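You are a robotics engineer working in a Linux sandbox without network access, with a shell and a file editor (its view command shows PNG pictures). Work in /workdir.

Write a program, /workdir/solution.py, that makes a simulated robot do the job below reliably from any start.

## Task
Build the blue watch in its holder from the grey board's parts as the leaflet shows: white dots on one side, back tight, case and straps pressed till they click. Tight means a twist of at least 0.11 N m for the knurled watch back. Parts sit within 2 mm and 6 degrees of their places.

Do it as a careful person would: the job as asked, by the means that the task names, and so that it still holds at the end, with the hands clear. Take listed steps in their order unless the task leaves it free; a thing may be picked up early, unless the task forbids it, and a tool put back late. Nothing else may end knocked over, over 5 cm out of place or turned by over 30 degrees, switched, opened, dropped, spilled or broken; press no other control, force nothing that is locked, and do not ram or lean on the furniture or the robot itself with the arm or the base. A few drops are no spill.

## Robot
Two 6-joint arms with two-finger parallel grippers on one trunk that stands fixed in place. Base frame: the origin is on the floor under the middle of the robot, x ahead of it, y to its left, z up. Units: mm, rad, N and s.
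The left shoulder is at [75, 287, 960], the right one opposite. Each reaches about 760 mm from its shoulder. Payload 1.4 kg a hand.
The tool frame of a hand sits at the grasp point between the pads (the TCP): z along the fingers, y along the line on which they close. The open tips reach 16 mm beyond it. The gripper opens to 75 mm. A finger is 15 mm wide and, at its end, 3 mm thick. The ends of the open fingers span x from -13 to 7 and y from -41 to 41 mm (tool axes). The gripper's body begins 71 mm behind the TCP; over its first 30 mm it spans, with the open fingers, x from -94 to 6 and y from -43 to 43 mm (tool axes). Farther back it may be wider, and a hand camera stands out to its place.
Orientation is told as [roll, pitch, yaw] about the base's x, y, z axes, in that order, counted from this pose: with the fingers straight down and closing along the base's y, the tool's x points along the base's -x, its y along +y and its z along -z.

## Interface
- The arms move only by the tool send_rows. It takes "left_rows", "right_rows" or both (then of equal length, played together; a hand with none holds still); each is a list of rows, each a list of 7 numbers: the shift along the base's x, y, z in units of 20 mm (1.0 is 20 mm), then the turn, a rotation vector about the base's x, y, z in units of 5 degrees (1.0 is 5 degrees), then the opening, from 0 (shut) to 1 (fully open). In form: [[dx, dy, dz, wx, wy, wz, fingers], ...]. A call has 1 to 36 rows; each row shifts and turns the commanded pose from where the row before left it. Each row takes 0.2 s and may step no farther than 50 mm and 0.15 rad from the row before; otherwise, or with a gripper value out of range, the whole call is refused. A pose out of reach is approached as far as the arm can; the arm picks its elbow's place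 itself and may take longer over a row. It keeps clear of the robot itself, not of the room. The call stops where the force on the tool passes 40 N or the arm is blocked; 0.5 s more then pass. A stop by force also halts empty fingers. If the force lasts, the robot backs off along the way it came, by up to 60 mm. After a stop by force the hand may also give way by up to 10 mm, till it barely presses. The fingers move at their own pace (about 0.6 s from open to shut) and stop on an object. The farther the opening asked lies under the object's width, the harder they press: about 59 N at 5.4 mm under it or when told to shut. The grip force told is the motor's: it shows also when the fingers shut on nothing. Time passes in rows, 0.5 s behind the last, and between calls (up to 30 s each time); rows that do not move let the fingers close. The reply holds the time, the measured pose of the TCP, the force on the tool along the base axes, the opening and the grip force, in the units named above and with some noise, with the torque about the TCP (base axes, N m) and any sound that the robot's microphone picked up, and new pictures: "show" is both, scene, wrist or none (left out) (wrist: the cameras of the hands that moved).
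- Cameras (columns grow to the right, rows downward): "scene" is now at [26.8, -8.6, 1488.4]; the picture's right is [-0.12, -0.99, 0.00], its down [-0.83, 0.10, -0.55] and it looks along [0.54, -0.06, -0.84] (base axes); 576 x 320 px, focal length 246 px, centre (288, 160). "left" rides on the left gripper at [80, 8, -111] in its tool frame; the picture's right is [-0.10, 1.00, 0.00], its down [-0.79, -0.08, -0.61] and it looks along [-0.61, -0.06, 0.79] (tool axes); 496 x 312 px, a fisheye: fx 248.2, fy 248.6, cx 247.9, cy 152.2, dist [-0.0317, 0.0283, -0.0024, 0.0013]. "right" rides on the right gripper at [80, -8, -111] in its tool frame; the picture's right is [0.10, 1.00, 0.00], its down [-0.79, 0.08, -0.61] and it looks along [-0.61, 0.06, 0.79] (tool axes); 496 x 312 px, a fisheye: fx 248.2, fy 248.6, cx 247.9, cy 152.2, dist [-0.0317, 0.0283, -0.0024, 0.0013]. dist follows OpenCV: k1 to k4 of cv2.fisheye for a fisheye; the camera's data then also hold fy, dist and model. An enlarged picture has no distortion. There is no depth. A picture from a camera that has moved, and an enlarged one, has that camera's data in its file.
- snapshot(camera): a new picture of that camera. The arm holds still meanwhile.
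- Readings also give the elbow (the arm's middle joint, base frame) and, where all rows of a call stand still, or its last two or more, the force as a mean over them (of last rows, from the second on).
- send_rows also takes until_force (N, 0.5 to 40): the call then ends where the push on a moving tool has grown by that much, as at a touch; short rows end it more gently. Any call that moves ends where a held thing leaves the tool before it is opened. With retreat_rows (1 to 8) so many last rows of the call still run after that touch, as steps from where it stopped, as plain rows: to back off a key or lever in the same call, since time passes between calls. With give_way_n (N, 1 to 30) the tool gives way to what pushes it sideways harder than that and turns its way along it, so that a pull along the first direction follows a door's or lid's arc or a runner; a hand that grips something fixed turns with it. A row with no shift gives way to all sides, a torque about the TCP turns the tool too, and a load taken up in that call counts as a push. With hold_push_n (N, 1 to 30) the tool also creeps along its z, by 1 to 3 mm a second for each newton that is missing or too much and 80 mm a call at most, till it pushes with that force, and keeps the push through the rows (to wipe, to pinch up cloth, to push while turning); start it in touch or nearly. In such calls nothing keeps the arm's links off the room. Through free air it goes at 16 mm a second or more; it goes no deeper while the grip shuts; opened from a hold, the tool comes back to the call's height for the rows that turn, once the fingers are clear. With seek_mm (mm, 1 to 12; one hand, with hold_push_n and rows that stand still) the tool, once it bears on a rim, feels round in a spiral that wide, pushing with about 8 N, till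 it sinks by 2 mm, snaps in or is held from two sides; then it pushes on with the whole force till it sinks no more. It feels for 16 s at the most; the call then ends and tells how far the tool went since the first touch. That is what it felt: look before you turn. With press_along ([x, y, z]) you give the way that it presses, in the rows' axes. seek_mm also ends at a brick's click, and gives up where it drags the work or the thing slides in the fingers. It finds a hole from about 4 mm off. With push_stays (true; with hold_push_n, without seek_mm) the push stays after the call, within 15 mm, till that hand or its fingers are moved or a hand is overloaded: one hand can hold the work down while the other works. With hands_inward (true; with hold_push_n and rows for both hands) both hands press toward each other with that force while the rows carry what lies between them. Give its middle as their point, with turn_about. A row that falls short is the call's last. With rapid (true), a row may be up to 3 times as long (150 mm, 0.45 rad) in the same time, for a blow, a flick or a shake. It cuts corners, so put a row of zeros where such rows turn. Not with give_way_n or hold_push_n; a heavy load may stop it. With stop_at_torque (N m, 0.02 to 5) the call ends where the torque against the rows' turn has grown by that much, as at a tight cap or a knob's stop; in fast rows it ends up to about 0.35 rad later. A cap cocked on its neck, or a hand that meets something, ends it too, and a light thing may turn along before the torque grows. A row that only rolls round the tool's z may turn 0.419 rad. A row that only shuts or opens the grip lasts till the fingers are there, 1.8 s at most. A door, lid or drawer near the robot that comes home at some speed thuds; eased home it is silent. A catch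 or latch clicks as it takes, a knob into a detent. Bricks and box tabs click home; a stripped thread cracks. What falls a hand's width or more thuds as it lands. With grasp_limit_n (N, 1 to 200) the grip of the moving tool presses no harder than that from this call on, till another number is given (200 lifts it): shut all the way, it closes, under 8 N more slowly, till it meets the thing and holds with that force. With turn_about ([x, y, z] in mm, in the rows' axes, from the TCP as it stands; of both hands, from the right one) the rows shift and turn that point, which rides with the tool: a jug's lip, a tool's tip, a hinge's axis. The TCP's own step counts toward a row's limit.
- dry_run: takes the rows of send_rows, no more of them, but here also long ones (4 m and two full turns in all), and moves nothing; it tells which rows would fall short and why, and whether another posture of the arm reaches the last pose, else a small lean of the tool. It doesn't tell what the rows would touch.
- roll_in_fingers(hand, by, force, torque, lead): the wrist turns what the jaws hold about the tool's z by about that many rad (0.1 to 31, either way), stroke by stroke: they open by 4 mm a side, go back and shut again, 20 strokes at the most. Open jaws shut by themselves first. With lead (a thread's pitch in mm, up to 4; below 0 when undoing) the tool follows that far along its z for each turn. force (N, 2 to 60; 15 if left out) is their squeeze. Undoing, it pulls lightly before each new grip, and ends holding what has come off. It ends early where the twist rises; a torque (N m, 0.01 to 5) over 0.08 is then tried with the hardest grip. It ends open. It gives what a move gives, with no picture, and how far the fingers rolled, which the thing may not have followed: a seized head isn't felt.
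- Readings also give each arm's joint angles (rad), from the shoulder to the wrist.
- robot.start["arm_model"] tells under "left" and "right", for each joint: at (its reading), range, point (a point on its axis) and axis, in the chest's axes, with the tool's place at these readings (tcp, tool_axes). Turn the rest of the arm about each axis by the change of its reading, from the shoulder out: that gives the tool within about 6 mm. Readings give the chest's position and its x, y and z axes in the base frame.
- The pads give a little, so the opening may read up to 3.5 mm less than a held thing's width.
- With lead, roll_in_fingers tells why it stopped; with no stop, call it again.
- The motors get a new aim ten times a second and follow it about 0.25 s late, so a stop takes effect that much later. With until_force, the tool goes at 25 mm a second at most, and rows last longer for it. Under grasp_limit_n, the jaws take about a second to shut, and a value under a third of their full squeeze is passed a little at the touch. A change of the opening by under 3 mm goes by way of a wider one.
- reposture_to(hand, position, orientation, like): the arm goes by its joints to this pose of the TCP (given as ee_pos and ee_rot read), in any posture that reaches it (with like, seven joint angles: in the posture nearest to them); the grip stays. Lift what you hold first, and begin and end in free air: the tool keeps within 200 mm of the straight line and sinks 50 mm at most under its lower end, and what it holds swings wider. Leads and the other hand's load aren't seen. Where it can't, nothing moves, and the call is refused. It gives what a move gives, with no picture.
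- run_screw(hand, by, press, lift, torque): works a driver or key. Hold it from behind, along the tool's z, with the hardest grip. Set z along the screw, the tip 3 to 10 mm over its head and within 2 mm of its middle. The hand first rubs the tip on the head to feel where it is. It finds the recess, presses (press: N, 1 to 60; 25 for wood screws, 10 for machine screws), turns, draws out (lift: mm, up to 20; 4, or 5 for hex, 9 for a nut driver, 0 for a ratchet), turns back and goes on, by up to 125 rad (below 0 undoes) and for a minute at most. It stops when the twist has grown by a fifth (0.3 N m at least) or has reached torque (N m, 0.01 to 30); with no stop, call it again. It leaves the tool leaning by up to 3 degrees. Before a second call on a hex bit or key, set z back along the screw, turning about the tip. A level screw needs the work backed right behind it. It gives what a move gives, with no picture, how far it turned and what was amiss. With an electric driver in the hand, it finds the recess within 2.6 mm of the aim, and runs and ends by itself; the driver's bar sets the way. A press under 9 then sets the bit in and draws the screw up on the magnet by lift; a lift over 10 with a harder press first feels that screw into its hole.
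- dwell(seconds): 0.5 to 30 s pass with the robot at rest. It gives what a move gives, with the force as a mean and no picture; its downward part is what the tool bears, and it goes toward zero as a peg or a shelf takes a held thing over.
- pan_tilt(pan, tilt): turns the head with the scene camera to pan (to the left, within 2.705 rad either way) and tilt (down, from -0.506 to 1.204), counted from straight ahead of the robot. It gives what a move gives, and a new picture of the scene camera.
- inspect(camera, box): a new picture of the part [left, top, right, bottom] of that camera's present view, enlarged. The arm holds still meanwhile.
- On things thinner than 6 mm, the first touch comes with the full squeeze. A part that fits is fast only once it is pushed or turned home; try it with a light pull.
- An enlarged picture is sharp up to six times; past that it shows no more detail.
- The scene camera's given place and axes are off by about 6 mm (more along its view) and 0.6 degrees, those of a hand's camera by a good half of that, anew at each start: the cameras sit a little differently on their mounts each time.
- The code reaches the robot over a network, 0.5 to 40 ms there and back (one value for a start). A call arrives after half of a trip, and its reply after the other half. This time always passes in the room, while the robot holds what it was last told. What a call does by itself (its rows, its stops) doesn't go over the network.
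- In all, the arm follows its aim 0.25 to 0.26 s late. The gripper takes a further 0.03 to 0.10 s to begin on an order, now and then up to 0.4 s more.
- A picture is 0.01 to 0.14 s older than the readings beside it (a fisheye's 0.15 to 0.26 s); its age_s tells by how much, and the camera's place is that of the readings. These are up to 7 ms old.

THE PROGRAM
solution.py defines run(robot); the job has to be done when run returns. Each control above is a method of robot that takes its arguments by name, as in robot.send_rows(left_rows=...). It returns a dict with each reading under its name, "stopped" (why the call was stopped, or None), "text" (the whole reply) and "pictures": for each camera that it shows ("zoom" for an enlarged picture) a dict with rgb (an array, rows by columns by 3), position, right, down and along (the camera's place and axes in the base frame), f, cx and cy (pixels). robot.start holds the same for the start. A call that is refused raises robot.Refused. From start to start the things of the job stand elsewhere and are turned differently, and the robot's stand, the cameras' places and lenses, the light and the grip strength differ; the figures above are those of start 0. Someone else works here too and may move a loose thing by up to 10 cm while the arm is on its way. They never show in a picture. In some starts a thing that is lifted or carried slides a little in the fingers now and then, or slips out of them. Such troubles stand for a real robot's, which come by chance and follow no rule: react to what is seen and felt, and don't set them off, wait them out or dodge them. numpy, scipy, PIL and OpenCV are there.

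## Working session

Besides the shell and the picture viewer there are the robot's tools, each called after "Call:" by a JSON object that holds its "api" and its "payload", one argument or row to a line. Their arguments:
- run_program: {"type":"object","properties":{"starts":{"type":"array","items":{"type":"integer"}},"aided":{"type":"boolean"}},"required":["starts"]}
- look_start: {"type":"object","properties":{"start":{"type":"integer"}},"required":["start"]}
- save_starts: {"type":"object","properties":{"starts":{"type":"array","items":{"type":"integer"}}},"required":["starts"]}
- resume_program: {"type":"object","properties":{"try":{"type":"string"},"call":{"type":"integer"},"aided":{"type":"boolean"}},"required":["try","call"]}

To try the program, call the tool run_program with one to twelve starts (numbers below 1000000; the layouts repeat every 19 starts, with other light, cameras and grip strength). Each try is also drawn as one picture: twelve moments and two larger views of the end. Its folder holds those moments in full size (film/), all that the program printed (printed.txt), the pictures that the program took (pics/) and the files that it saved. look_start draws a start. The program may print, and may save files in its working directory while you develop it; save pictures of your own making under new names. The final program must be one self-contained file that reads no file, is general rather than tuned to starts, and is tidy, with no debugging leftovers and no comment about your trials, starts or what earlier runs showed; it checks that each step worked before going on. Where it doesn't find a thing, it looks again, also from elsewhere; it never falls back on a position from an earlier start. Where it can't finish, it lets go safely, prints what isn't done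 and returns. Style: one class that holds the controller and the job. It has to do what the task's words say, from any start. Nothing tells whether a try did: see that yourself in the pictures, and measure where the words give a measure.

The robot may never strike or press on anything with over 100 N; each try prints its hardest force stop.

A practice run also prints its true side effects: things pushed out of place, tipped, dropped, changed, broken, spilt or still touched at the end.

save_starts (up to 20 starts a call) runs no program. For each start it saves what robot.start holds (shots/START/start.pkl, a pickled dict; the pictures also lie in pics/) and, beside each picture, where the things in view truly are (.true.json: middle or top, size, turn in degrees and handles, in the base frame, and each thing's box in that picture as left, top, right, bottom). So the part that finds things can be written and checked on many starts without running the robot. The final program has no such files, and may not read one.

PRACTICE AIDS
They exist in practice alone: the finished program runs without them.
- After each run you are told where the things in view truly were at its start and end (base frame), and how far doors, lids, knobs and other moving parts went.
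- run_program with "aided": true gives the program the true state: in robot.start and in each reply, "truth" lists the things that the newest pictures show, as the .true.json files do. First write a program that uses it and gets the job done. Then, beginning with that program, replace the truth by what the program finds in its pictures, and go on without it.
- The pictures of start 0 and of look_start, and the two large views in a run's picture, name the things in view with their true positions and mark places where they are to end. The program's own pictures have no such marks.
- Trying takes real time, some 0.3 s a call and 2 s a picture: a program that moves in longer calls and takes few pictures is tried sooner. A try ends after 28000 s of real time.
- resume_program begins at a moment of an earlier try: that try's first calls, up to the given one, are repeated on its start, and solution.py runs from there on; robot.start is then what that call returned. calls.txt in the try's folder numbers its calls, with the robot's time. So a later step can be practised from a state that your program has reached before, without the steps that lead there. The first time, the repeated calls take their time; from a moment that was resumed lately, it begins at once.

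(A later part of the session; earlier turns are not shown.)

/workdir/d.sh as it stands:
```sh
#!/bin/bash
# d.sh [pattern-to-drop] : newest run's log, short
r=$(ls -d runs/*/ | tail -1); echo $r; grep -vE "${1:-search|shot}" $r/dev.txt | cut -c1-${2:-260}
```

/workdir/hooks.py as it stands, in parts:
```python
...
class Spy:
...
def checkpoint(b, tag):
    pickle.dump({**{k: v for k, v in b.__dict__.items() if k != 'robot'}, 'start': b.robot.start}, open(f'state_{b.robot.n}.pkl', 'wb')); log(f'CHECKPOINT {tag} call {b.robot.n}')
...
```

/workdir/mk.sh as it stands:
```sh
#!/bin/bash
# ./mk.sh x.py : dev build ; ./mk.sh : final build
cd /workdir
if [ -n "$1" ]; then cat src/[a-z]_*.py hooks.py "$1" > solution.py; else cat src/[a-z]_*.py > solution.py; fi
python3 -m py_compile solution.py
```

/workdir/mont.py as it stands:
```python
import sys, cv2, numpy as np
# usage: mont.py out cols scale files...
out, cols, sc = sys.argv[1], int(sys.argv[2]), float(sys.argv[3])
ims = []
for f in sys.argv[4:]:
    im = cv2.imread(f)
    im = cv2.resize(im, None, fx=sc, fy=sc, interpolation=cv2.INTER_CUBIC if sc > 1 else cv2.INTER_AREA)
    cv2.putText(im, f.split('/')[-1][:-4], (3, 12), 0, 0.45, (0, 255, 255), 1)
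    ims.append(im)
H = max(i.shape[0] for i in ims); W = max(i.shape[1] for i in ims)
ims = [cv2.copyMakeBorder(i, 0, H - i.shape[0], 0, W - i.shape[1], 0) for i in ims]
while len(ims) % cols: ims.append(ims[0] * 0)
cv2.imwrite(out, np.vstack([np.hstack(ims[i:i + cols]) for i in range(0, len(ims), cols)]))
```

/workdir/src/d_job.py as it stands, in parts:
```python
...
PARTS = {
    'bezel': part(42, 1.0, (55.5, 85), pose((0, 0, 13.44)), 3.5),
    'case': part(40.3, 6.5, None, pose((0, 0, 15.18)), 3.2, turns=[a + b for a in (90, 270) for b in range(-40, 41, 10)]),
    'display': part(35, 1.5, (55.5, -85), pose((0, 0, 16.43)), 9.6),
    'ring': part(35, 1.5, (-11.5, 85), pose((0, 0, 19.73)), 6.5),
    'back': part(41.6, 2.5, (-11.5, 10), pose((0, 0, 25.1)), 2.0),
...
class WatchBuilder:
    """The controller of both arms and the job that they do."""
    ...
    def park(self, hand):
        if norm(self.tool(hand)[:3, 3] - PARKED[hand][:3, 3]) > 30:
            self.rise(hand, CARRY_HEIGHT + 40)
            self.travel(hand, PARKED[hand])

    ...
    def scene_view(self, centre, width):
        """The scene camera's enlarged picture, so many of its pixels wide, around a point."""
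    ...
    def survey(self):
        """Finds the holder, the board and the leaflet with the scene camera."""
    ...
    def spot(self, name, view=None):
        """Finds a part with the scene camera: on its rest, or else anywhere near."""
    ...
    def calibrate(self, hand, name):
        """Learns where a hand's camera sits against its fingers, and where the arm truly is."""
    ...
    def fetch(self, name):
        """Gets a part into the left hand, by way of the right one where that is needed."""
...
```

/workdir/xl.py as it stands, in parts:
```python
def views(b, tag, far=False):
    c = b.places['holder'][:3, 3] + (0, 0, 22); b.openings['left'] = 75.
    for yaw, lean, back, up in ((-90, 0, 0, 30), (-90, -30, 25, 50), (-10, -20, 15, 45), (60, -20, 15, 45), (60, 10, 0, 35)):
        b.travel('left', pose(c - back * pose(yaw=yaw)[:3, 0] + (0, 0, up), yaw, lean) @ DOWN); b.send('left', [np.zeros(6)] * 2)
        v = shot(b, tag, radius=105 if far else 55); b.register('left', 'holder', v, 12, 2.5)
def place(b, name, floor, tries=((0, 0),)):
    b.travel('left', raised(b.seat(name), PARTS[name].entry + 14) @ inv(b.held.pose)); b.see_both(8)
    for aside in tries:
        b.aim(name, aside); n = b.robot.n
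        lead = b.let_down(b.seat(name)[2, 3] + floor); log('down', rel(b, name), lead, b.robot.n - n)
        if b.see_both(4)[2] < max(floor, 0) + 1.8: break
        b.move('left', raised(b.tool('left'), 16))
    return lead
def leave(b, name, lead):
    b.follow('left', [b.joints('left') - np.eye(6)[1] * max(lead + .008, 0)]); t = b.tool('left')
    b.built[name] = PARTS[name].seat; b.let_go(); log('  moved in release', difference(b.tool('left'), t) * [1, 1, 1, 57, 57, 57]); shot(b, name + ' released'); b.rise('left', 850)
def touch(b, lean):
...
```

```bash
cd /workdir && cat > x5.py <<'EOF'
exec(open('/workdir/xl.py').read())
def run(robot):
    b = WatchBuilder(Spy(robot))
    b.survey(); view = b.scene_view(b.places['board'][:3, 3], 192)
    for n in PARTS: b.spot(n, view)
    b.calibrate('left', 'holder'); b.park('left'); b.calibrate('right', 'board'); checkpoint(b, 'calibrated')
    touch(b, 0); touch(b, -20)
    for name, floor in (('bezel', 3.6), ('case', -2), ('display', 9.8), ('ring', 6.7)):
        b.fetch(name); leave(b, name, place(b, name, floor)); checkpoint(b, name + ' in')
    views(b, 'ring')
    b.fetch('back'); checkpoint(b, 'back held')
    place(b, 'back', -2); checkpoint(b, 'back on')
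EOF
./mk.sh x5.py; cat vz.py bun.py models.py t1.py devv.py
```

```text
"""usage: vz.py run n [x0 y0 x1 y1 scale] : raw (gamma) and overlay side by side"""
from devv import *
def load(run, n):
    d = pickle.load(open(f'/workdir/runs/{run}/v/{n:03}.pkl', 'rb'))
    v = make_view(dict(rgb=d['image'], f=d['f'], cx=d['centre'][0] + .5, cy=d['centre'][1] + .5), d['rec'][-1]['camera'], 5 if d['image'].shape[0] == 496 else 15); v.clear = d['clear']
    return v, d['rec']
def big(view, items, box, sc, gamma=.55, others=()):
    x0, y0, x1, y1 = box
    im = np.clip(255 * (view.image / 255.)**gamma, 0, 255).astype('u1')[y0:y1, x0:x1]
    im = cv2.resize(im, None, fx=sc, fy=sc, interpolation=cv2.INTER_CUBIC)
    for k, (thing, where) in enumerate(items):
        e = thing.edges[unhidden(view, thing, where, thing.edges[:, :3], [o for j, o in enumerate(items) if j != k] + list(others))]
        uv = project(view, apply(inv(view.camera) @ where, e[:, :3]))
        for u in uv[in_picture(view, uv)]: cv2.circle(im, tuple(np.round(((u - (x0, y0) + .5) * sc - .5) * 16).astype(int)), 10, [(0, 255, 0), (255, 0, 255), (0, 255, 255), (255, 255, 0)][k % 4], -1, cv2.LINE_AA, 4)
    return im
if __name__ == '__main__':
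    run, n = sys.argv[1], int(sys.argv[2]); a = sys.argv[3:]
    v, rec = load(run, n)
    box = [int(x) for x in a[:4]] if a else [0, 0, v.image.shape[1], v.image.shape[0]]; sc = float(a[4]) if a else 1.4
    last = {r['name']: (SHAPES[r['name']], v.camera @ inv(r['camera']) @ r['where']) for r in rec}
    cv2.imwrite('/tmp/m.png', np.hstack([big(v, [], box, sc), big(v, list(last.values()), box, sc)])[:, :, ::-1])
from vz import *
def bundle(obs, build, P, free, poses, priors, windows=(1.0, .6, .4, .3, .3), verbose=True):
    """obs: list of (view, camkey, [(name, posekey)]); build(P)->{name: solids}; priors[key]= 6 sds (0 fixed)"""
    keys = list(poses); n = 6 * len(keys) + len(free); tot = np.zeros(n)
    sd = np.concatenate([np.maximum(np.array(priors.get(k, [50] * 6), float), 1e-5) * ([1] * 3 + [np.pi / 180] * 3) for k in keys] + [np.full(len(free), 1.5)])
    def edges(P, step=.7): return {k: (s, np.vstack([edge_points(x, step) for x in s])) for k, s in build(P).items()}
    for win in windows:
        for it in range(2):
            E = edges(P); dE = []
            for f in free:
                for h in (1e-4, -1e-4):
                    e = edges({**P, f: P[f] + h})
                    if all(len(e[k][1]) == len(E[k][1]) for k in E): break
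                dE.append({k: (e[k][1] - E[k][1])[:, :3] / h for k in E})
            J, R, W, T = [], [], [], []
            for view, ck, items in obs:
                view.camera = poses[ck]
                for name, pk in items:
                    th = SimpleNamespace(solids=E[name][0]); where = poses[pk]
                    oth = [(SimpleNamespace(solids=E[a][0]), poses[b]) for a, b in items if a != name]
                    e = E[name][1]; idx = np.where(unhidden(view, th, where, e[:, :3], oth))[0]
                    tc = inv(view.camera) @ where; px, nm = edge_pixels(view, tc, e[idx]); ok = in_picture(view, px); idx, px, nm = idx[ok], px[ok], nm[ok]
                    if len(idx) < 5: continue
                    ppm = pixels_per_mm(view, where); w = max(2, int(win * ppm)); miss, st = nearest_edges(view, px, nm, w); pts = e[idx, :3]
                    sl = np.stack([((project(view, apply(tc, pts + s)) - px) * nm).sum(1) * 100 for s in np.eye(3) / 100], 1)
                    j = np.zeros((len(idx), n)); a = 6 * keys.index(pk); j[:, a:a + 6] = np.c_[sl, np.cross(pts, sl)]
                    sc = sl @ tc[:3, :3].T; a = 6 * keys.index(ck); j[:, a:a + 6] = -np.c_[sc, np.cross(apply(tc, pts), sc)]
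                    for i, d in enumerate(dE): j[:, 6 * len(keys) + i] = (sl * d[name][idx]).sum(1)
                    J.append(j); R.append(miss); W.append(st); T.append(np.full(len(idx), max(.35 * w, .7)))
            J, R, W, T = np.vstack(J), np.concatenate(R), np.concatenate(W), np.concatenate(T); x = np.zeros(n)
            for _ in range(6):
                w = .5 * W / (1 + ((R - J @ x) / T)**2)**2; H = J.T * w @ J + np.diag(1 / sd**2)
                x = np.linalg.solve(H, J.T * w @ R - tot / sd**2)
            tot += x
            for i, k in enumerate(keys): poses[k] = poses[k] @ from_twist(x[6 * i:6 * i + 6])
            for i, f in enumerate(free): P[f] += x[6 * len(keys) + i]
    err = np.sqrt(np.diag(inv(H)))
    if verbose: print('rms', np.sqrt((w * (R - J @ x)**2).sum() / w.sum()).round(3), 'inl', (w.sum() / .5 / len(w)).round(3), ' '.join(f'{f}={P[f]:.2f}({err[6 * len(keys) + i] * 100:.0f})' for i, f in enumerate(free)))
    for view, ck, items in obs: view.camera = poses[ck]
    return {k: SimpleNamespace(solids=s, edges=e) for k, (s, e) in edges(P, 1.0).items()}
def fmt(M): return f'{M[:3, 3].round(2)} rpy{Rotation.from_matrix(M[:3, :3]).as_euler("xyz", degrees=True).round(1)}'
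from bun import *
def holder(p):
    return [box((-p.hw, p.hw), (-p.hl, p.hl), (0, 10.3), "t"), tube(p.nr, (10.3, p.nz), edges='t'),
        tube(5.0, (10.3, 10.4), p.hdr, (p.hdx, p.hdy), 'i'),
        *(tube(p.pr, (p.nz, 15.7), at=(p.pa * x, p.pa * y), edges='b') for x, y in CORNERS),
        *(tube(p.pt, (15.7, p.pz), at=(p.pa * x, p.pa * y), edges='t') for x, y in CORNERS),
        *(tube(1.6, (13.4, 24.2), at=(11.9 * x, 22.7 * y), edges='') for x, y in CORNERS),
        *(box((-p.bw, p.bw), (p.b0 * y, p.b1 * y), (10.3, p.bz), 'tv') for y in ENDS),
        *(box((-p.rw, p.rw), (p.r0 * y, p.r1 * y), (10.3, p.rz)) for y in ENDS)]
PH = dict(hw=35., hl=125., nr=27.35, nz=13.6, hdr=3.6, hdx=-22.3, hdy=-60.8, pr=3., pa=17.5, pt=1.83, pz=17.1, bw=6., b0=23.9, b1=35.8, bz=19.35, rw=5.47, r0=40.5, r1=120.8, rz=21.4)
def case(p):
    return [tube(p.r, (p.h0, p.h), p.ri), tube(19.6, (0, p.h0), p.ri, edges=''), tube(p.ri, (0, p.f), p.g, edges='i'), tube(p.g, (0, p.f - .1), edges=''),
        tube(p.dr, (p.az, p.az + .02), at=(0, -p.dy), edges='t'),
        *(box((-p.aw, p.aw), (18.8 * y, p.a1 * y), (p.az0, p.az)) for y in ENDS),
        *(box((-p.lw, p.lw), (p.a1 * y, p.l * y), (p.lz0, p.lz)) for y in ENDS),
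        *(box((-p.tx, p.tx), ((p.ty - p.tw) * y, (p.ty + p.tw) * y), (p.lz, p.tz), 't') for y in ENDS)]
PC = dict(h=12., l=35.4, r=20.22, ri=18.55, f=1.4, g=13.1, h0=4.26, aw=9.9, a1=25.4, az0=5.03, az=9.73, lw=7.99, lz0=4.0, lz=5.9, ty=32.1, tx=4.7, tw=1.6, tz=10.4, dy=22.64, dr=2.03)
def bezel(p): return [tube(p.br, (p.bz0, 6), p.bri), tube(p.bri, (0, p.bf), p.bg, edges='i'), tube(p.bg, (0, p.bf - .1), edges='')]
PB = dict(br=21.2, bri=19.8, bz0=1.2, bf=1.7, bg=15.57)
PH.update(hw=35.05, hdx=-22.37, hdy=-60.98, pr=2.97, pa=17.42, pt=1.77, pz=17.23, bw=6.05, b0=23.77, bz=19.4, rw=5.5, r0=40.46, rz=21.45)
PC.update(l=35.8, r=20.41, ri=18.79, f=1.34, g=13.25, h0=4.24, aw=10.04, a1=25.69, az0=5.29, az=9.65, lw=8.05, lz0=4.5, lz=6.04, ty=32.45, tx=4.66, tw=1.53, tz=10.56, dy=22.89)
def display(p):
    return [tube(p.Dr, (p.Dz0, 3.6), edges='t'), tube(16, (0, 2.6), edges=''),
        box((p.x0, p.x1), (p.y0, p.y1), (3.6, p.zb), 't'), box((p.tx0, p.tx1), (p.y1, p.y2), (3.6, p.zb), 't'),
        tube(p.mr, (3.6, p.mz), at=(p.mx, p.my), edges='t'),
        tube(p.sr, (3.6, 3.62), at=(p.s1x, p.s1y), edges='t'), tube(p.sr, (3.6, 3.62), at=(p.s2x, p.s2y), edges='t'), *(tube(p.qr, (3.6, 3.62), at=(p.qx, p.qy - p.qd * k), edges='t') for k in range(4))]
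PD = dict(Dr=17.5, Dz0=2.6, x0=-5.49, x1=9.2, y0=-13.22, y1=7.53, zb=8.09, tx0=-6., tx1=9.2, y2=14.16, mr=4.15, mz=7.31, mx=-10.14, my=-.86, sr=1., s1x=-13.7, s1y=6.3, s2x=13.7, s2y=6.3)
PD.update(x0=-5.42, x1=7.65, y0=-13.28, y1=7.27, zb=7.91, tx0=-6.4, tx1=8.53, y2=14.0, mr=3.75, mz=7.4, mx=-10.74, my=-1.45, sr=.93, s1x=-13.0, s1y=5.62, s2x=-7.7, s2y=7.2, qr=.55, qx=12.1, qy=2.3, qd=2.2)
PD.update(Dr=17.73, x0=-5.53, x1=8.01, y0=-13.25, y1=7.51, zb=8.25, tx0=-6.44, tx1=8.68, y2=13.87, mr=3.85, mz=8.05, mx=-10.9, my=-.96, sr=.91, s1x=-13.16, s1y=5.73, s2x=-7.76, s2y=7.41, qr=.52, qx=12.62, qy=1.85, qd=2.2)
for D in (PH, PC, PD, PB):
    for k in D: D[k] = round(D[k] / 1.012, 2)
from models import *
P={**PH,**PC,**PD}
def build(P): p=SimpleNamespace(**P); return dict(holder=holder(p),case=case(p),display=display(p))
obs=[];poses={'H':np.eye(4),'C':pose((0,0,15.37)),'D':pose((0,0,18.5))};pri={'H':[0]*6}
def add(run,n,items):
    v,rec=load(run,n); r=[r for r in rec if r['name']=='holder'][-1]; k=f'c{run[:3]}_{n}'; poses[k]=inv(r['where'])@r['camera']; obs.append((v,k,items)); return rec,r
for n in range(10,15): add('024_start2',n,[('holder','H'),('case','C'),('display','D')])
for v,k,_ in obs:
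    v.camera=poses[k]; w,s=search(v,SHAPES['display'],[pose((0,0,z)) for z in range(15,23)],3,(2,2,2,2,2,2),[(SHAPES['case'],poses['C'])]); print(f'{s:.2f}',fmt(w))
poses['D']=w
bundle(obs,build,P,[],poses,pri,windows=(1.5,1,.6)); print(fmt(poses['D']),fmt(poses['C']))
for run,n,name in [('023_start2',n,'display') for n in (8,9,10,11,12)]:
    v,rec=load(run,n); k=f'{run[:3]}_{n}'; poses['c'+k]=rec[-1]['camera']; pri['c'+k]=[0]*6; poses['o'+k]=levelled(rec[-1]['where']); pri['o'+k]=[9,9,9,.3,.3,9]; obs.append((v,'c'+k,[(name,'o'+k)]))
T=bundle(obs,build,P,[k for k in PD if k not in ('Dz0',)],poses,pri,windows=(.8,.6,.4,.3,.3))
for k in ('C','D'): print(k,fmt(poses[k]))
ims=[big(v,[(T[a],poses[b]) for a,b in items[1:]],box,3) for (v,k,items),box in zip([obs[2],obs[4]],[(130,150,370,380),(140,140,380,370)])]
cv2.imwrite('/tmp/m.png', np.hstack(ims)[:, :, ::-1])
"""dev helpers for the real program's vision"""
import os; os.environ['OMP_NUM_THREADS'] = '1'; os.environ['OPENBLAS_NUM_THREADS'] = '1'
import pickle, json, glob, time, sys
exec(''.join(open(f'/workdir/src/{n}.py').read() for n in ('a_geometry', 'b_shapes', 'c_vision')))
from dev import grid
np.set_printoptions(suppress=True, linewidth=200, precision=2)
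def overlay(view, items, im=None, others=(), col=(0, 255, 0), gamma=.8):
    if im is None: im = np.clip(255 * (view.image / 255.)**gamma, 0, 255).astype('u1')
    for thing, where in items:
        e = thing.edges[unhidden(view, thing, where, thing.edges[:, :3], others)]
        uv = project(view, apply(inv(view.camera) @ where, e[:, :3]))
        for u in uv[in_picture(view, uv)]: cv2.circle(im, tuple(np.round(u * 16).astype(int)), 6, col, -1, cv2.LINE_AA, 4)
    return im
TN = {'holder': 'watch holder', 'board': 'watch kit board', 'leaflet': 'watch leaflet', 'bezel': 'orange bezel', 'case': 'blue watch case', 'display': 'round display board',
      'ring': 'yellow retaining ring', 'back': 'knurled watch back', 'buckle strap': 'buckle strap', 'holed strap': 'holed strap'}
```

View /workdir/start0/pics/000_scene.png

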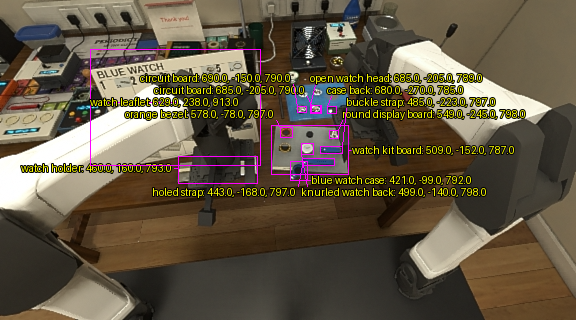

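Call:
{"api": "run_program", "payload": {
  "starts": [2]
}}

```text
start 2: the program ran to its end; ended at 514 s after 411 calls; force stops 0; side effects: wa back is still touched; wa back does not stay where it was left; picture: runs/026_start2/film.png
truly, at the start (base frame, mm): orange bezel middle [510.0, -40.0, 797.0], turned -90.0 degrees; round display board middle [510.0, -210.0, 798.0], turned -90.0 degrees; yellow retaining ring middle [443.0, -40.0, 797.0], turned -90.0 degrees; blue watch case middle [477.0, -375.0, 786.0], turned -160.0 degrees; knurled watch back middle [443.0, -115.0, 798.0], turned -90.0 degrees; buckle strap middle [443.0, -199.0, 797.0], turned -90.0 degrees; holed strap middle [393.0, -152.0, 797.0], turned 90.0 degrees; watch holder middle [410.0, 160.0, 793.0], turned -90.0 degrees; watch kit board middle [455.0, -125.0, 787.0], turned -90.0 degrees; watch leaflet middle [596.0, 244.0, 913.0], turned -87.0 degrees
truly, at the end (base frame, mm): orange bezel middle [410.0, 160.0, 798.0], turned -140.0 degrees; round display board middle [411.0, 160.0, 802.0], turned -86.0 degrees; yellow retaining ring middle [410.0, 160.0, 804.0], turned -29.0 degrees; blue watch case middle [410.0, 160.0, 803.0], turned -89.0 degrees; knurled watch back middle [408.0, 161.0, 812.0], turned -130.0 degrees; buckle strap middle [443.0, -199.0, 797.0], turned -90.0 degrees; holed strap middle [393.0, -152.0, 797.0], turned 90.0 degrees; watch holder middle [410.0, 160.0, 793.0], turned -90.0 degrees; watch leaflet middle [595.0, 244.0, 913.0], turned -87.0 degrees; watch kit board middle [455.0, -125.0, 787.0], turned -90.0 degrees; antistatic brush middle [669.0, -75.0, 786.0], turned 0.0 degrees; circuit board middle [640.0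, -150.0, 790.0], turned -90.0 degrees; open watch head middle [640.0, -150.0, 789.0], turned -90.0 degrees; circuit board middle [635.0, -205.0, 790.0], turned -55.0 degrees; open watch head middle [635.0, -205.0, 789.0], turned -90.0 degrees; bottom gift box middle [834.0, 60.0, 807.0], turned -94.0 degrees
truly, parts that move: test jig power switch slides from 0 (shut) to 12 (open) mm: 0 at the start, 0 to 0 on the way, 0 at the end; bottom gift box lid turns from 0 (shut) to 150 (open) degrees: -0 at the start, -0 to -0 on the way, -0 at the end
```

```bash
cd /workdir && ./d.sh 'shot' 220 | tail -n +14
```

```text
spot back @call 5 t=8.0
   [2] search back n=1 r=8 score 1.66 [ 442.38 -111.16  793.36] rpy[0.  0.  0.3] moved [-1.41  1.96 -0.02] 0.2s
spot buckle strap @call 5 t=8.0
   [2] search buckle strap n=1 r=8 score 1.76 [ 443.73 -159.31  793.35] rpy[ 0.  0. -0.] moved [ 0.2   3.81 -0.03] 0.2s
spot holed strap @call 5 t=8.0
   [2] search holed strap n=1 r=8 score 1.93 [ 394.22 -101.22  793.36] rpy[0.  0.  0.1] moved [ 0.98  2.14 -0.02] 0.3s
calibrate left holder @call 5 t=8.0
   [3] search holder n=15 r=40 score 2.17 [410.8  151.68 785.16] rpy[-2.3 -0.5 -0.3] moved [-0.01 -8.34  5.47] 1.8s
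  offsets [-0.45  1.05 -0.66  0.64  2.17  0.07] mount [  77.34    9.84 -105.97]
calibrate right board @call 10 t=32.1
   [4] search board n=15 r=40 score 2.10 [ 448.99 -135.18  769.71] rpy[-1.4  3.7 -2.2] moved [ -6.35 -12.12  -9.67] 2.1s
  offsets [ 1.15 -3.23  3.4  -4.07  0.2   1.32] mount [  83.04   -9.58 -105.39]
CHECKPOINT calibrated call 14
   [5] search holder n=1 r=6 score 1.52 [409.24 163.14 778.88] rpy[-0.5 -1.2  0.1] moved [-1.57  3.11 -0.81] 0.4s
   [6] search holder n=1 r=6 score 1.26 [411.12 161.18 779.11] rpy[-0.4 -0.  -0. ] moved [ 0.31  1.16 -0.58] 0.3s
touch 0 [[ 6.5  4.7  1.9  0.6  0.4  0.3  0.2 -0.2 -0.3]
 [ 0.8  0.4 -0.2  2.4  1.9  2.8  4.3  6.4  6.2]] 0.6645049022312364
   [7] search holder n=1 r=6 score 2.02 [411.44 159.62 778.15] rpy[ 1.2  1.  -0.3] moved [ 0.63 -0.41 -1.54] 0.5s
   [8] search holder n=1 r=6 score 2.01 [410.41 160.08 778.42] rpy[ 0.   0.3 -0.1] moved [-0.4   0.06 -1.27] 0.4s
touch -20 [[ 3.3  0.7  0.6  0.4  0.3  0.4  0.1 -0.1 -0.3]
 [ 0.2  1.3  3.   4.1  5.2  5.9  7.5  8.2  9.2]] 1.0635010358782182
take left bezel @call 46 t=78.9
   [9] search bezel n=5 r=25 score 1.94 [505.09 -47.94 795.02] rpy[-1.1 -0.2  0.3] moved [ -4.22 -10.54   1.65] 0.7s
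   [10] search bezel n=1 r=8 score 1.95 [504.4  -48.47 795.71] rpy[-1.  -0.2  0.3] moved [-0.69 -0.53  0.69] 0.4s
  settle True in 1: miss [ 0.53 -0.72  0.06 -0.07 -0.45 -0.02]
  settle True in 6: miss [-0.07  0.49 -0.64  0.14 -0.11  0.2 ]
  held [ 6.74  0.   17.9 ] rpy[-154.8    0.2   90. ] w 40.6 50.7 tool [502.68 -47.1  835.66] rpy[ -0.2 -24.9 -39.8]
   [11] search holder n=1 r=8 score 2.08 [410.53 157.47 781.  ] rpy[-0.3 -0.3 -0.3] moved [-0.28 -2.55  1.31] 0.4s
   [11] search bezel n=1 r=2.5 score 1.82 [409.58 162.23 808.26] rpy[-1.   1.3 -0.3] moved [-0.16 -0.07 -0.33] 0.1s
  seen [-1.22  2.21 15.13 -1.03  1.35 -0.13]
aim bezel @call 72 t=109.6
  settle True in 14: miss [-1.95  1.02 -4.45  0.36  0.56  0.14]
   [12] search holder n=1 r=4 score 2.16 [410.26 158.17 780.7 ] rpy[-0.   0.1 -0.3] moved [-0.55 -1.85  1.01] 0.4s
   [12] search bezel n=1 r=2.5 score 1.80 [413.25 160.9  800.06] rpy[ 0.4 -0.7 -0.2] moved [-0.03  0.05 -0.02] 0.2s
  seen [ 2.44  0.88  6.93  0.35 -0.74 -0.  ]
  settle True in 12: miss [-1.86  0.76 -4.62  0.02  0.45 -0.19]
   [13] search holder n=1 r=4 score 2.17 [411.18 160.18 779.75] rpy[ 0.   0.  -0.1] moved [0.37 0.16 0.06] 0.3s
   [13] search bezel n=1 r=2.5 score 1.80 [412.24 159.28 801.15] rpy[-0.1 -0.6 -0. ] moved [-0.05  0.17 -0.03] 0.1s
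  seen [ 1.43 -0.74  8.02 -0.15 -0.57  0.12]
  settle True in 17: miss [-2.07  0.84 -5.14 -0.15  0.59 -0.74]
   [14] search holder n=1 r=4 score 2.17 [410.76 159.59 779.14] rpy[-0.  -0.1 -0.2] moved [-0.05 -0.43 -0.55] 0.3s
   [14] search bezel n=1 r=2.5 score 1.80 [412.97 159.58 802.32] rpy[-0.2 -0.5  0.7] moved [-0.01 -0.03  0.01] 0.1s
  seen [ 2.16 -0.44  9.19 -0.18 -0.48  0.83]
down [-0.55  0.72  1.67  0.2   0.73  0.83] 0.0018024006326862272 7
   [15] search holder n=1 r=4 score 2.19 [410.67 160.28 779.49] rpy[-0.   0.2 -0.1] moved [-0.14  0.26 -0.2 ] 0.4s
   [15] search bezel n=1 r=2.5 score 1.72 [410.34 160.4  794.92] rpy[0.  0.5 0.6] moved [-0.01 -0.08 -0.07] 0.2s
  seen [-0.47  0.38  1.79  0.02  0.51  0.79]
let_go @call 127 t=161.6
  moved in release [ 0.11  0.2  -0.01 -0.03 -0.11  0.12]
CHECKPOINT bezel in call 131
take right case @call 134 t=173.0
   [17] search case n=35 r=25 score 1.87 [ 483.35 -367.86  787.62] rpy[ -1.   -0.2 -69. ] moved [ 7.25 -1.6   7.62] 1.5s
   [18] search case n=3 r=8 score 1.93 [ 482.92 -368.06  788.08] rpy[ -1.2  -0.5 -69.1] moved [-0.43 -0.2   0.46] 0.5s
  settle True in 2: miss [-0.35 -0.   -0.58  0.12  0.31 -0.18]
  settle True in 3: miss [ 0.78 -0.08  0.44  0.09 -0.09 -0.18]
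  held [-0.5   0.   22.08] rpy[-179.7    0.3  -79.8] w 38.9 51.1 tool [ 482.76 -367.62  838.04] rpy[ 0.4  0.4 30.9]
put_down @call 147 t=190.3
let_go @call 159 t=207.5
take left case @call 167 t=221.9
   [19] search case n=35 r=25 score 1.89 [331.69  39.64 779.91] rpy[ -0.5   0.1 -16.1] moved [-4.13 -0.26 -0.09] 1.4s
   [20] search case n=3 r=8 score 1.77 [331.24  39.54 779.17] rpy[ -0.4  -0.1 -16.1] moved [-0.45 -0.1  -0.74] 0.4s
  settle True in 3: miss [ 0.41 -0.89  1.39 -0.32 -0.45 -0.06]
  settle True in 1: miss [ 0.08 -0.95  0.57  0.22 -0.29 -0.17]
  held [-0.47  0.   21.44] rpy[-179.8    0.3   90.1] w 39.4 50.8 tool [330.97  39.67 838.86] rpy[  -0.3   -0.3 -105.8]
   [21] search holder n=1 r=8 score 2.24 [410.28 161.26 779.35] rpy[-0.4 -0.9  0.1] moved [-0.53  1.23 -0.34] 0.4s
   [21] search case n=1 r=2.5 score 1.62 [412.3  158.54 815.28] rpy[ 0.3  2.  -0.9] moved [-0.17  0.01  0.62] 0.2s
  seen [ 1.5  -1.48 20.42  0.3   2.03 -0.77]
aim case @call 186 t=246.1
  settle True in 2: miss [-1.29  1.74 -4.26  0.49  0.39 -0.03]
   [22] search holder n=1 r=4 score 2.21 [411.94 158.59 779.98] rpy[ 0.1 -0.  -0.1] moved [ 1.14 -1.43  0.29] 0.3s
   [22] search case n=1 r=2.5 score 1.54 [410.96 159.74 802.07] rpy[-0.5 -0.3 -0.1] moved [-0.01  0.01  0.03] 0.1s
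  seen [ 0.15 -0.28  7.2  -0.54 -0.32  0.05]
  settle True in 2: miss [-1.39  0.73 -3.93  0.87  0.66  1.21]
   [23] search holder n=1 r=4 score 2.20 [410.79 159.87 779.75] rpy[-0.1 -0.  -0.3] moved [-0.02 -0.16  0.06] 0.3s
   [23] search case n=1 r=2.5 score 1.60 [412.23 159.34 801.91] rpy[-0.8 -0.6 -1.2] moved [-0.   -0.07 -0.03] 0.2s
  seen [ 1.42 -0.68  7.04 -0.84 -0.63 -1.08]
down [-1.46 -0.13  2.95 -0.71  0.14 -1.42] 0.015403915339664351 7
   [24] search holder n=1 r=4 score 2.17 [410.16 160.02 779.07] rpy[-0.   0.2 -0.3] moved [-0.65  0.   -0.62] 0.3s
   [24] search case n=1 r=2.5 score 1.61 [409.93 159.92 798.44] rpy[-0.7 -0.1 -1.5] moved [-0.01  0.04  0.  ] 0.2s
  seen [-0.88 -0.1   3.57 -0.67 -0.08 -1.3 ]
let_go @call 202 t=261.1
  moved in release [-0.11  0.51  0.02  0.05  0.1   0.11]
CHECKPOINT case in call 205
take right display @call 208 t=269.5
   [26] search display n=35 r=25 score 2.12 [ 516.05 -202.05  799.65] rpy[-1.1 -0.3  0.1] moved [6.68 2.3  6.26] 2.2s
   [27] search display n=3 r=8 score 2.11 [ 515.85 -201.2   800.09] rpy[-1.  -0.3  0.1] moved [-0.19  0.84  0.44] 0.6s
  settle True in 1: miss [-0.34  0.37 -0.57 -0.46 -0.19  0.23]
  settle True in 3: miss [-0.11  0.17  0.65 -0.49  0.09  0.06]
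  held [ 0.75  0.   16.7 ] rpy[179.5  -0.3  89.9] w 33.6 51.1 tool [ 517.1  -202.12  838.74] rpy[  0.4   0.6 -89.7]
put_down @call 222 t=291.6
let_go @call 226 t=299.8
take left display @call 232 t=312.3
   [28] search display n=35 r=25 score 1.98 [328.94  35.12 780.32] rpy[ 0.7  0.2 75.9] moved [-4.83 -5.49  0.32] 1.5s
   [29] search display n=3 r=8 score 1.97 [329.28  34.57 779.09] rpy[ 0.7 -0.  76. ] moved [ 0.34 -0.55 -1.24] 0.4s
  settle True in 1: miss [ 0.96  0.63 -1.18  0.   -0.12  0.18]
  settle True in 1: miss [ 0.14  0.11 -0.46  0.17  0.49 -0.05]
  held [ 0.58  0.   17.02] rpy[-179.4    0.1   90.1] w 33.7 50.7 tool [330.64  33.4  837.53] rpy[  0.   -0.4 -14. ]
   [30] search holder n=1 r=8 score 2.25 [411.54 161.42 781.01] rpy[ 0.  -0.3  0. ] moved [0.73 1.4  1.32] 0.5s
   [30] search display n=1 r=2.5 score 1.49 [408.35 158.4  818.7 ] rpy[ 0.3  0.8 -0.4] moved [0.02 0.09 0.04] 0.1s
  seen [-2.46 -1.62 22.58  0.31  0.83 -0.27]
aim display @call 245 t=332.3
  settle True in 2: miss [-1.36  1.33 -4.02  0.18  0.98  0.2 ]
   [31] search holder n=1 r=4 score 2.03 [410.37 159.93 778.99] rpy[-0.   0.3 -0.2] moved [-0.44 -0.09 -0.7 ] 0.5s
   [31] search display n=1 r=2.5 score 1.46 [412.57 159.02 810.92] rpy[-0.2 -1.6 -0.2] moved [0.11 0.24 0.47] 0.2s
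  seen [ 1.76 -1.   14.8  -0.2  -1.63 -0.08]
down [ 1.38  0.25 11.81  0.32 -1.38  0.04] 0.014130345918014329 7
   [32] search holder n=1 r=4 score 2.08 [411.11 159.75 778.96] rpy[ 0.  -0.1  0. ] moved [ 0.3  -0.27 -0.73] 0.5s
   [32] search display n=1 r=2.5 score 1.50 [411.96 160.58 808.72] rpy[ 0.2 -1.5 -0.2] moved [0.02 0.03 0.07] 0.2s
  seen [ 1.15  0.56 12.6   0.17 -1.54 -0.06]
let_go @call 258 t=345.6
  moved in release [ 2.29 -0.9   2.64 -0.37 -0.71 -0.11]
CHECKPOINT display in call 261
take left ring @call 261 t=347.9
   [34] search ring n=5 r=25 score 1.93 [437.65 -40.72 793.2 ] rpy[0.5 0.8 0.3] moved [-7.06 -3.24 -0.17] 0.8s
   [35] search ring n=1 r=8 score 1.90 [438.77 -41.91 793.99] rpy[0.5 0.6 0.3] moved [ 1.12 -1.19  0.79] 0.4s
  settle True in 2: miss [ 0.74  0.52  0.4  -0.21  0.49  0.12]
  settle True in 10: miss [ 0.36  0.15  0.49 -0.52  0.75  0.12]
  held [ 1.02  0.   17.46] rpy[179.1   0.2  90. ] w 33.6 50.9 tool [437.22 -41.73 835.4 ] rpy[  -0.5    0.8 -149.9]
   [36] search holder n=1 r=8 score 2.20 [410.28 158.28 779.17] rpy[-0.8  0.8  0. ] moved [-0.53 -1.74 -0.52] 0.5s
   [36] search ring n=1 r=2.5 score 1.65 [410.37 160.37 821.79] rpy[ 1.  -0.5 -0.4] moved [-0.07 -0.22 -0.52] 0.1s
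  seen [-0.44  0.35 22.37  0.95 -0.51 -0.2 ]
aim ring @call 289 t=380.7
  settle True in 5: miss [-2.32  1.32 -5.12  0.34  1.23  0.08]
   [37] search holder n=1 r=4 score 1.98 [409.88 160.29 778.25] rpy[ 0.2  0.5 -0.4] moved [-0.93  0.27 -1.44] 0.4s
   [37] search ring n=1 r=2.5 score 1.59 [413.77 158.58 812.46] rpy[-0.6 -1.8 -0. ] moved [ 0.   -0.01 -0.05] 0.1s
  seen [ 2.96 -1.45 13.04 -0.57 -1.76  0.13]
  settle True in 5: miss [-1.77  0.89 -4.94  0.45  1.51 -0.98]
   [38] search holder n=1 r=4 score 1.97 [410.63 160.12 779.86] rpy[-0.  -0.  -0.1] moved [-0.18  0.1   0.17] 0.5s
   [38] search ring n=1 r=2.5 score 1.58 [412.81 159.   810.7 ] rpy[-0.6 -1.5  0.8] moved [ 0.04 -0.03  0.  ] 0.2s
  seen [ 2.   -1.02 11.28 -0.56 -1.52  0.92]
  call 305 send_rows {'show': 'none'} stopped: None {'heard': 'snap'}
down [ 2.49 -1.37  9.45 -0.43 -1.27  1.15] 0.014425858318239513 7
   [39] search holder n=1 r=4 score 1.95 [410.73 159.63 779.03] rpy[-0.1  0.1 -0.3] moved [-0.08 -0.39 -0.66] 0.5s
   [39] search ring n=1 r=2.5 score 1.59 [413.36 158.96 809.47] rpy[-0.4 -1.4  1.1] moved [ 0.01 -0.04 -0.06] 0.1s
  seen [ 2.55 -1.06 10.05 -0.41 -1.39  1.26]
let_go @call 311 t=402.1
  moved in release [ 0.2  -0.    0.09 -0.05 -0.1   0.  ]
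CHECKPOINT ring in call 314
   [41] search holder n=3 r=12 score 2.06 [411.5  161.67 782.31] rpy[ 0.6 -1.6 -0.3] moved [0.69 1.64 2.62] 1.0s
   [42] search holder n=3 r=12 score 2.18 [412.82 162.28 781.55] rpy[ 0.2  1.1 -0.1] moved [2.01 2.25 1.87] 1.2s
   [43] search holder n=3 r=12 score 1.60 [409.63 156.57 781.21] rpy[0.1 0.2 0.1] moved [-1.18 -3.45  1.52] 1.5s
   [44] search holder n=3 r=12 score 1.74 [410.48 158.6  777.  ] rpy[-0.2 -0.2 -0.6] moved [-0.33 -1.43 -2.68] 1.0s
   [45] search holder n=3 r=12 score 1.77 [410.53 162.94 778.55] rpy[-0.2 -0.4  0.1] moved [-0.28  2.92 -1.14] 1.0s
take left back @call 333 t=430.8
   [46] search back n=5 r=25 score 1.54 [ 437.86 -120.51  792.55] rpy[-0.9  1.4  0.1] moved [-4.52 -9.35 -0.81] 0.6s
   [47] search back n=1 r=8 score 1.56 [ 439.03 -121.34  792.29] rpy[-0.5  0.3  0.1] moved [ 1.17 -0.84 -0.26] 0.3s
  settle True in 9: miss [ 0.27 -0.08 -0.19 -0.46 -0.16 -0.06]
  settle True in 8: miss [ 0.23  0.19 -0.68 -0.63  0.04  0.07]
  held [ 6.83  0.   19.27] rpy[-155.    -0.5   90. ] w 40.4 50.4 tool [ 440.14 -121.75  844.66] rpy[  0.7 -25.6 -50.5]
CHECKPOINT back held call 360
   [48] search holder n=1 r=8 score 1.83 [412.99 160.   781.42] rpy[ 0.   0.1 -0.2] moved [ 2.18 -0.02  1.73] 0.5s
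   [48] search back n=1 r=2.5 score 1.55 [407.42 159.22 819.8 ] rpy[-0.5  0.  -0.1] moved [-0.15  0.29 -0.07] 0.1s
  seen [-3.39 -0.8  15.01 -0.48  0.05  0.07]
aim back @call 363 t=469.1
  settle True in 2: miss [-1.83  1.37 -5.05  0.62  0.67 -0.09]
   [49] search holder n=1 r=4 score 1.93 [410.41 160.18 779.15] rpy[ 0.   0.2 -0.2] moved [-0.4   0.16 -0.54] 0.4s
   [49] search back n=1 r=2.5 score 1.45 [412.91 158.55 812.39] rpy[-0.8 -0.8 -0. ] moved [-0.04  0.03  0.01] 0.1s
  seen [ 2.1  -1.48  7.6  -0.76 -0.84  0.13]
  settle False in 25: miss [-1.   -0.65 -3.75  0.2   0.65  0.21]
   [50] search holder n=1 r=4 score 2.15 [410.85 159.53 780.34] rpy[-0.  -0.  -0.1] moved [ 0.04 -0.49  0.65] 0.4s
   [50] search back n=1 r=2.5 score 1.54 [411.79 160.96 809.8 ] rpy[-0.2 -0.7 -0.4] moved [ 0.01 -0.17 -0.09] 0.1s
  seen [ 0.98  0.94  5.01 -0.21 -0.66 -0.27]
  settle True in 2: miss [-1.32  0.19 -3.6   0.27  1.04  0.86]
   [51] search holder n=1 r=4 score 2.14 [410.61 159.05 780.02] rpy[-0.  -0.1 -0.4] moved [-0.2  -0.97  0.33] 0.6s
   [51] search back n=1 r=2.5 score 1.48 [412.39 160.74 809.99] rpy[-0.3 -0.9 -0.8] moved [-0.01 -0.06 -0.07] 0.2s
  seen [ 1.58  0.72  5.2  -0.26 -0.89 -0.65]
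  settle True in 4: miss [-1.9   0.36 -4.27  0.73  0.87  0.34]
   [52] search holder n=1 r=4 score 1.94 [411.1  160.36 779.38] rpy[-0.   0.  -0.1] moved [ 0.29  0.33 -0.31] 0.6s
   [52] search back n=1 r=2.5 score 1.51 [412.44 159.3  811.39] rpy[-0.7 -0.9 -0.6] moved [ 0.02 -0.01  0.02] 0.2s
  seen [ 1.63 -0.72  6.6  -0.67 -0.89 -0.4 ]
down [-2.4   0.06 -0.82 -0.56  0.62  0.04] 0.015114577867392238 10
   [53] search holder n=1 r=4 score 2.22 [410.41 160.42 778.4 ] rpy[-0.   0.2 -0.1] moved [-0.4   0.4  -1.29] 0.3s
   [53] search back n=1 r=2.5 score 1.51 [408.73 159.61 805.23] rpy[-0.6  0.4 -0.2] moved [ 0.01 -0.07 -0.03] 0.1s
  seen [-2.08 -0.41  0.44 -0.6   0.38 -0.01]
CHECKPOINT back on call 411
```

```bash
cd /workdir && python3 mont.py /tmp/m.png 3 1.0 runs/026_start2/v/{025,033,040,043,044,053}.jpg
```

```text
(no output)
```

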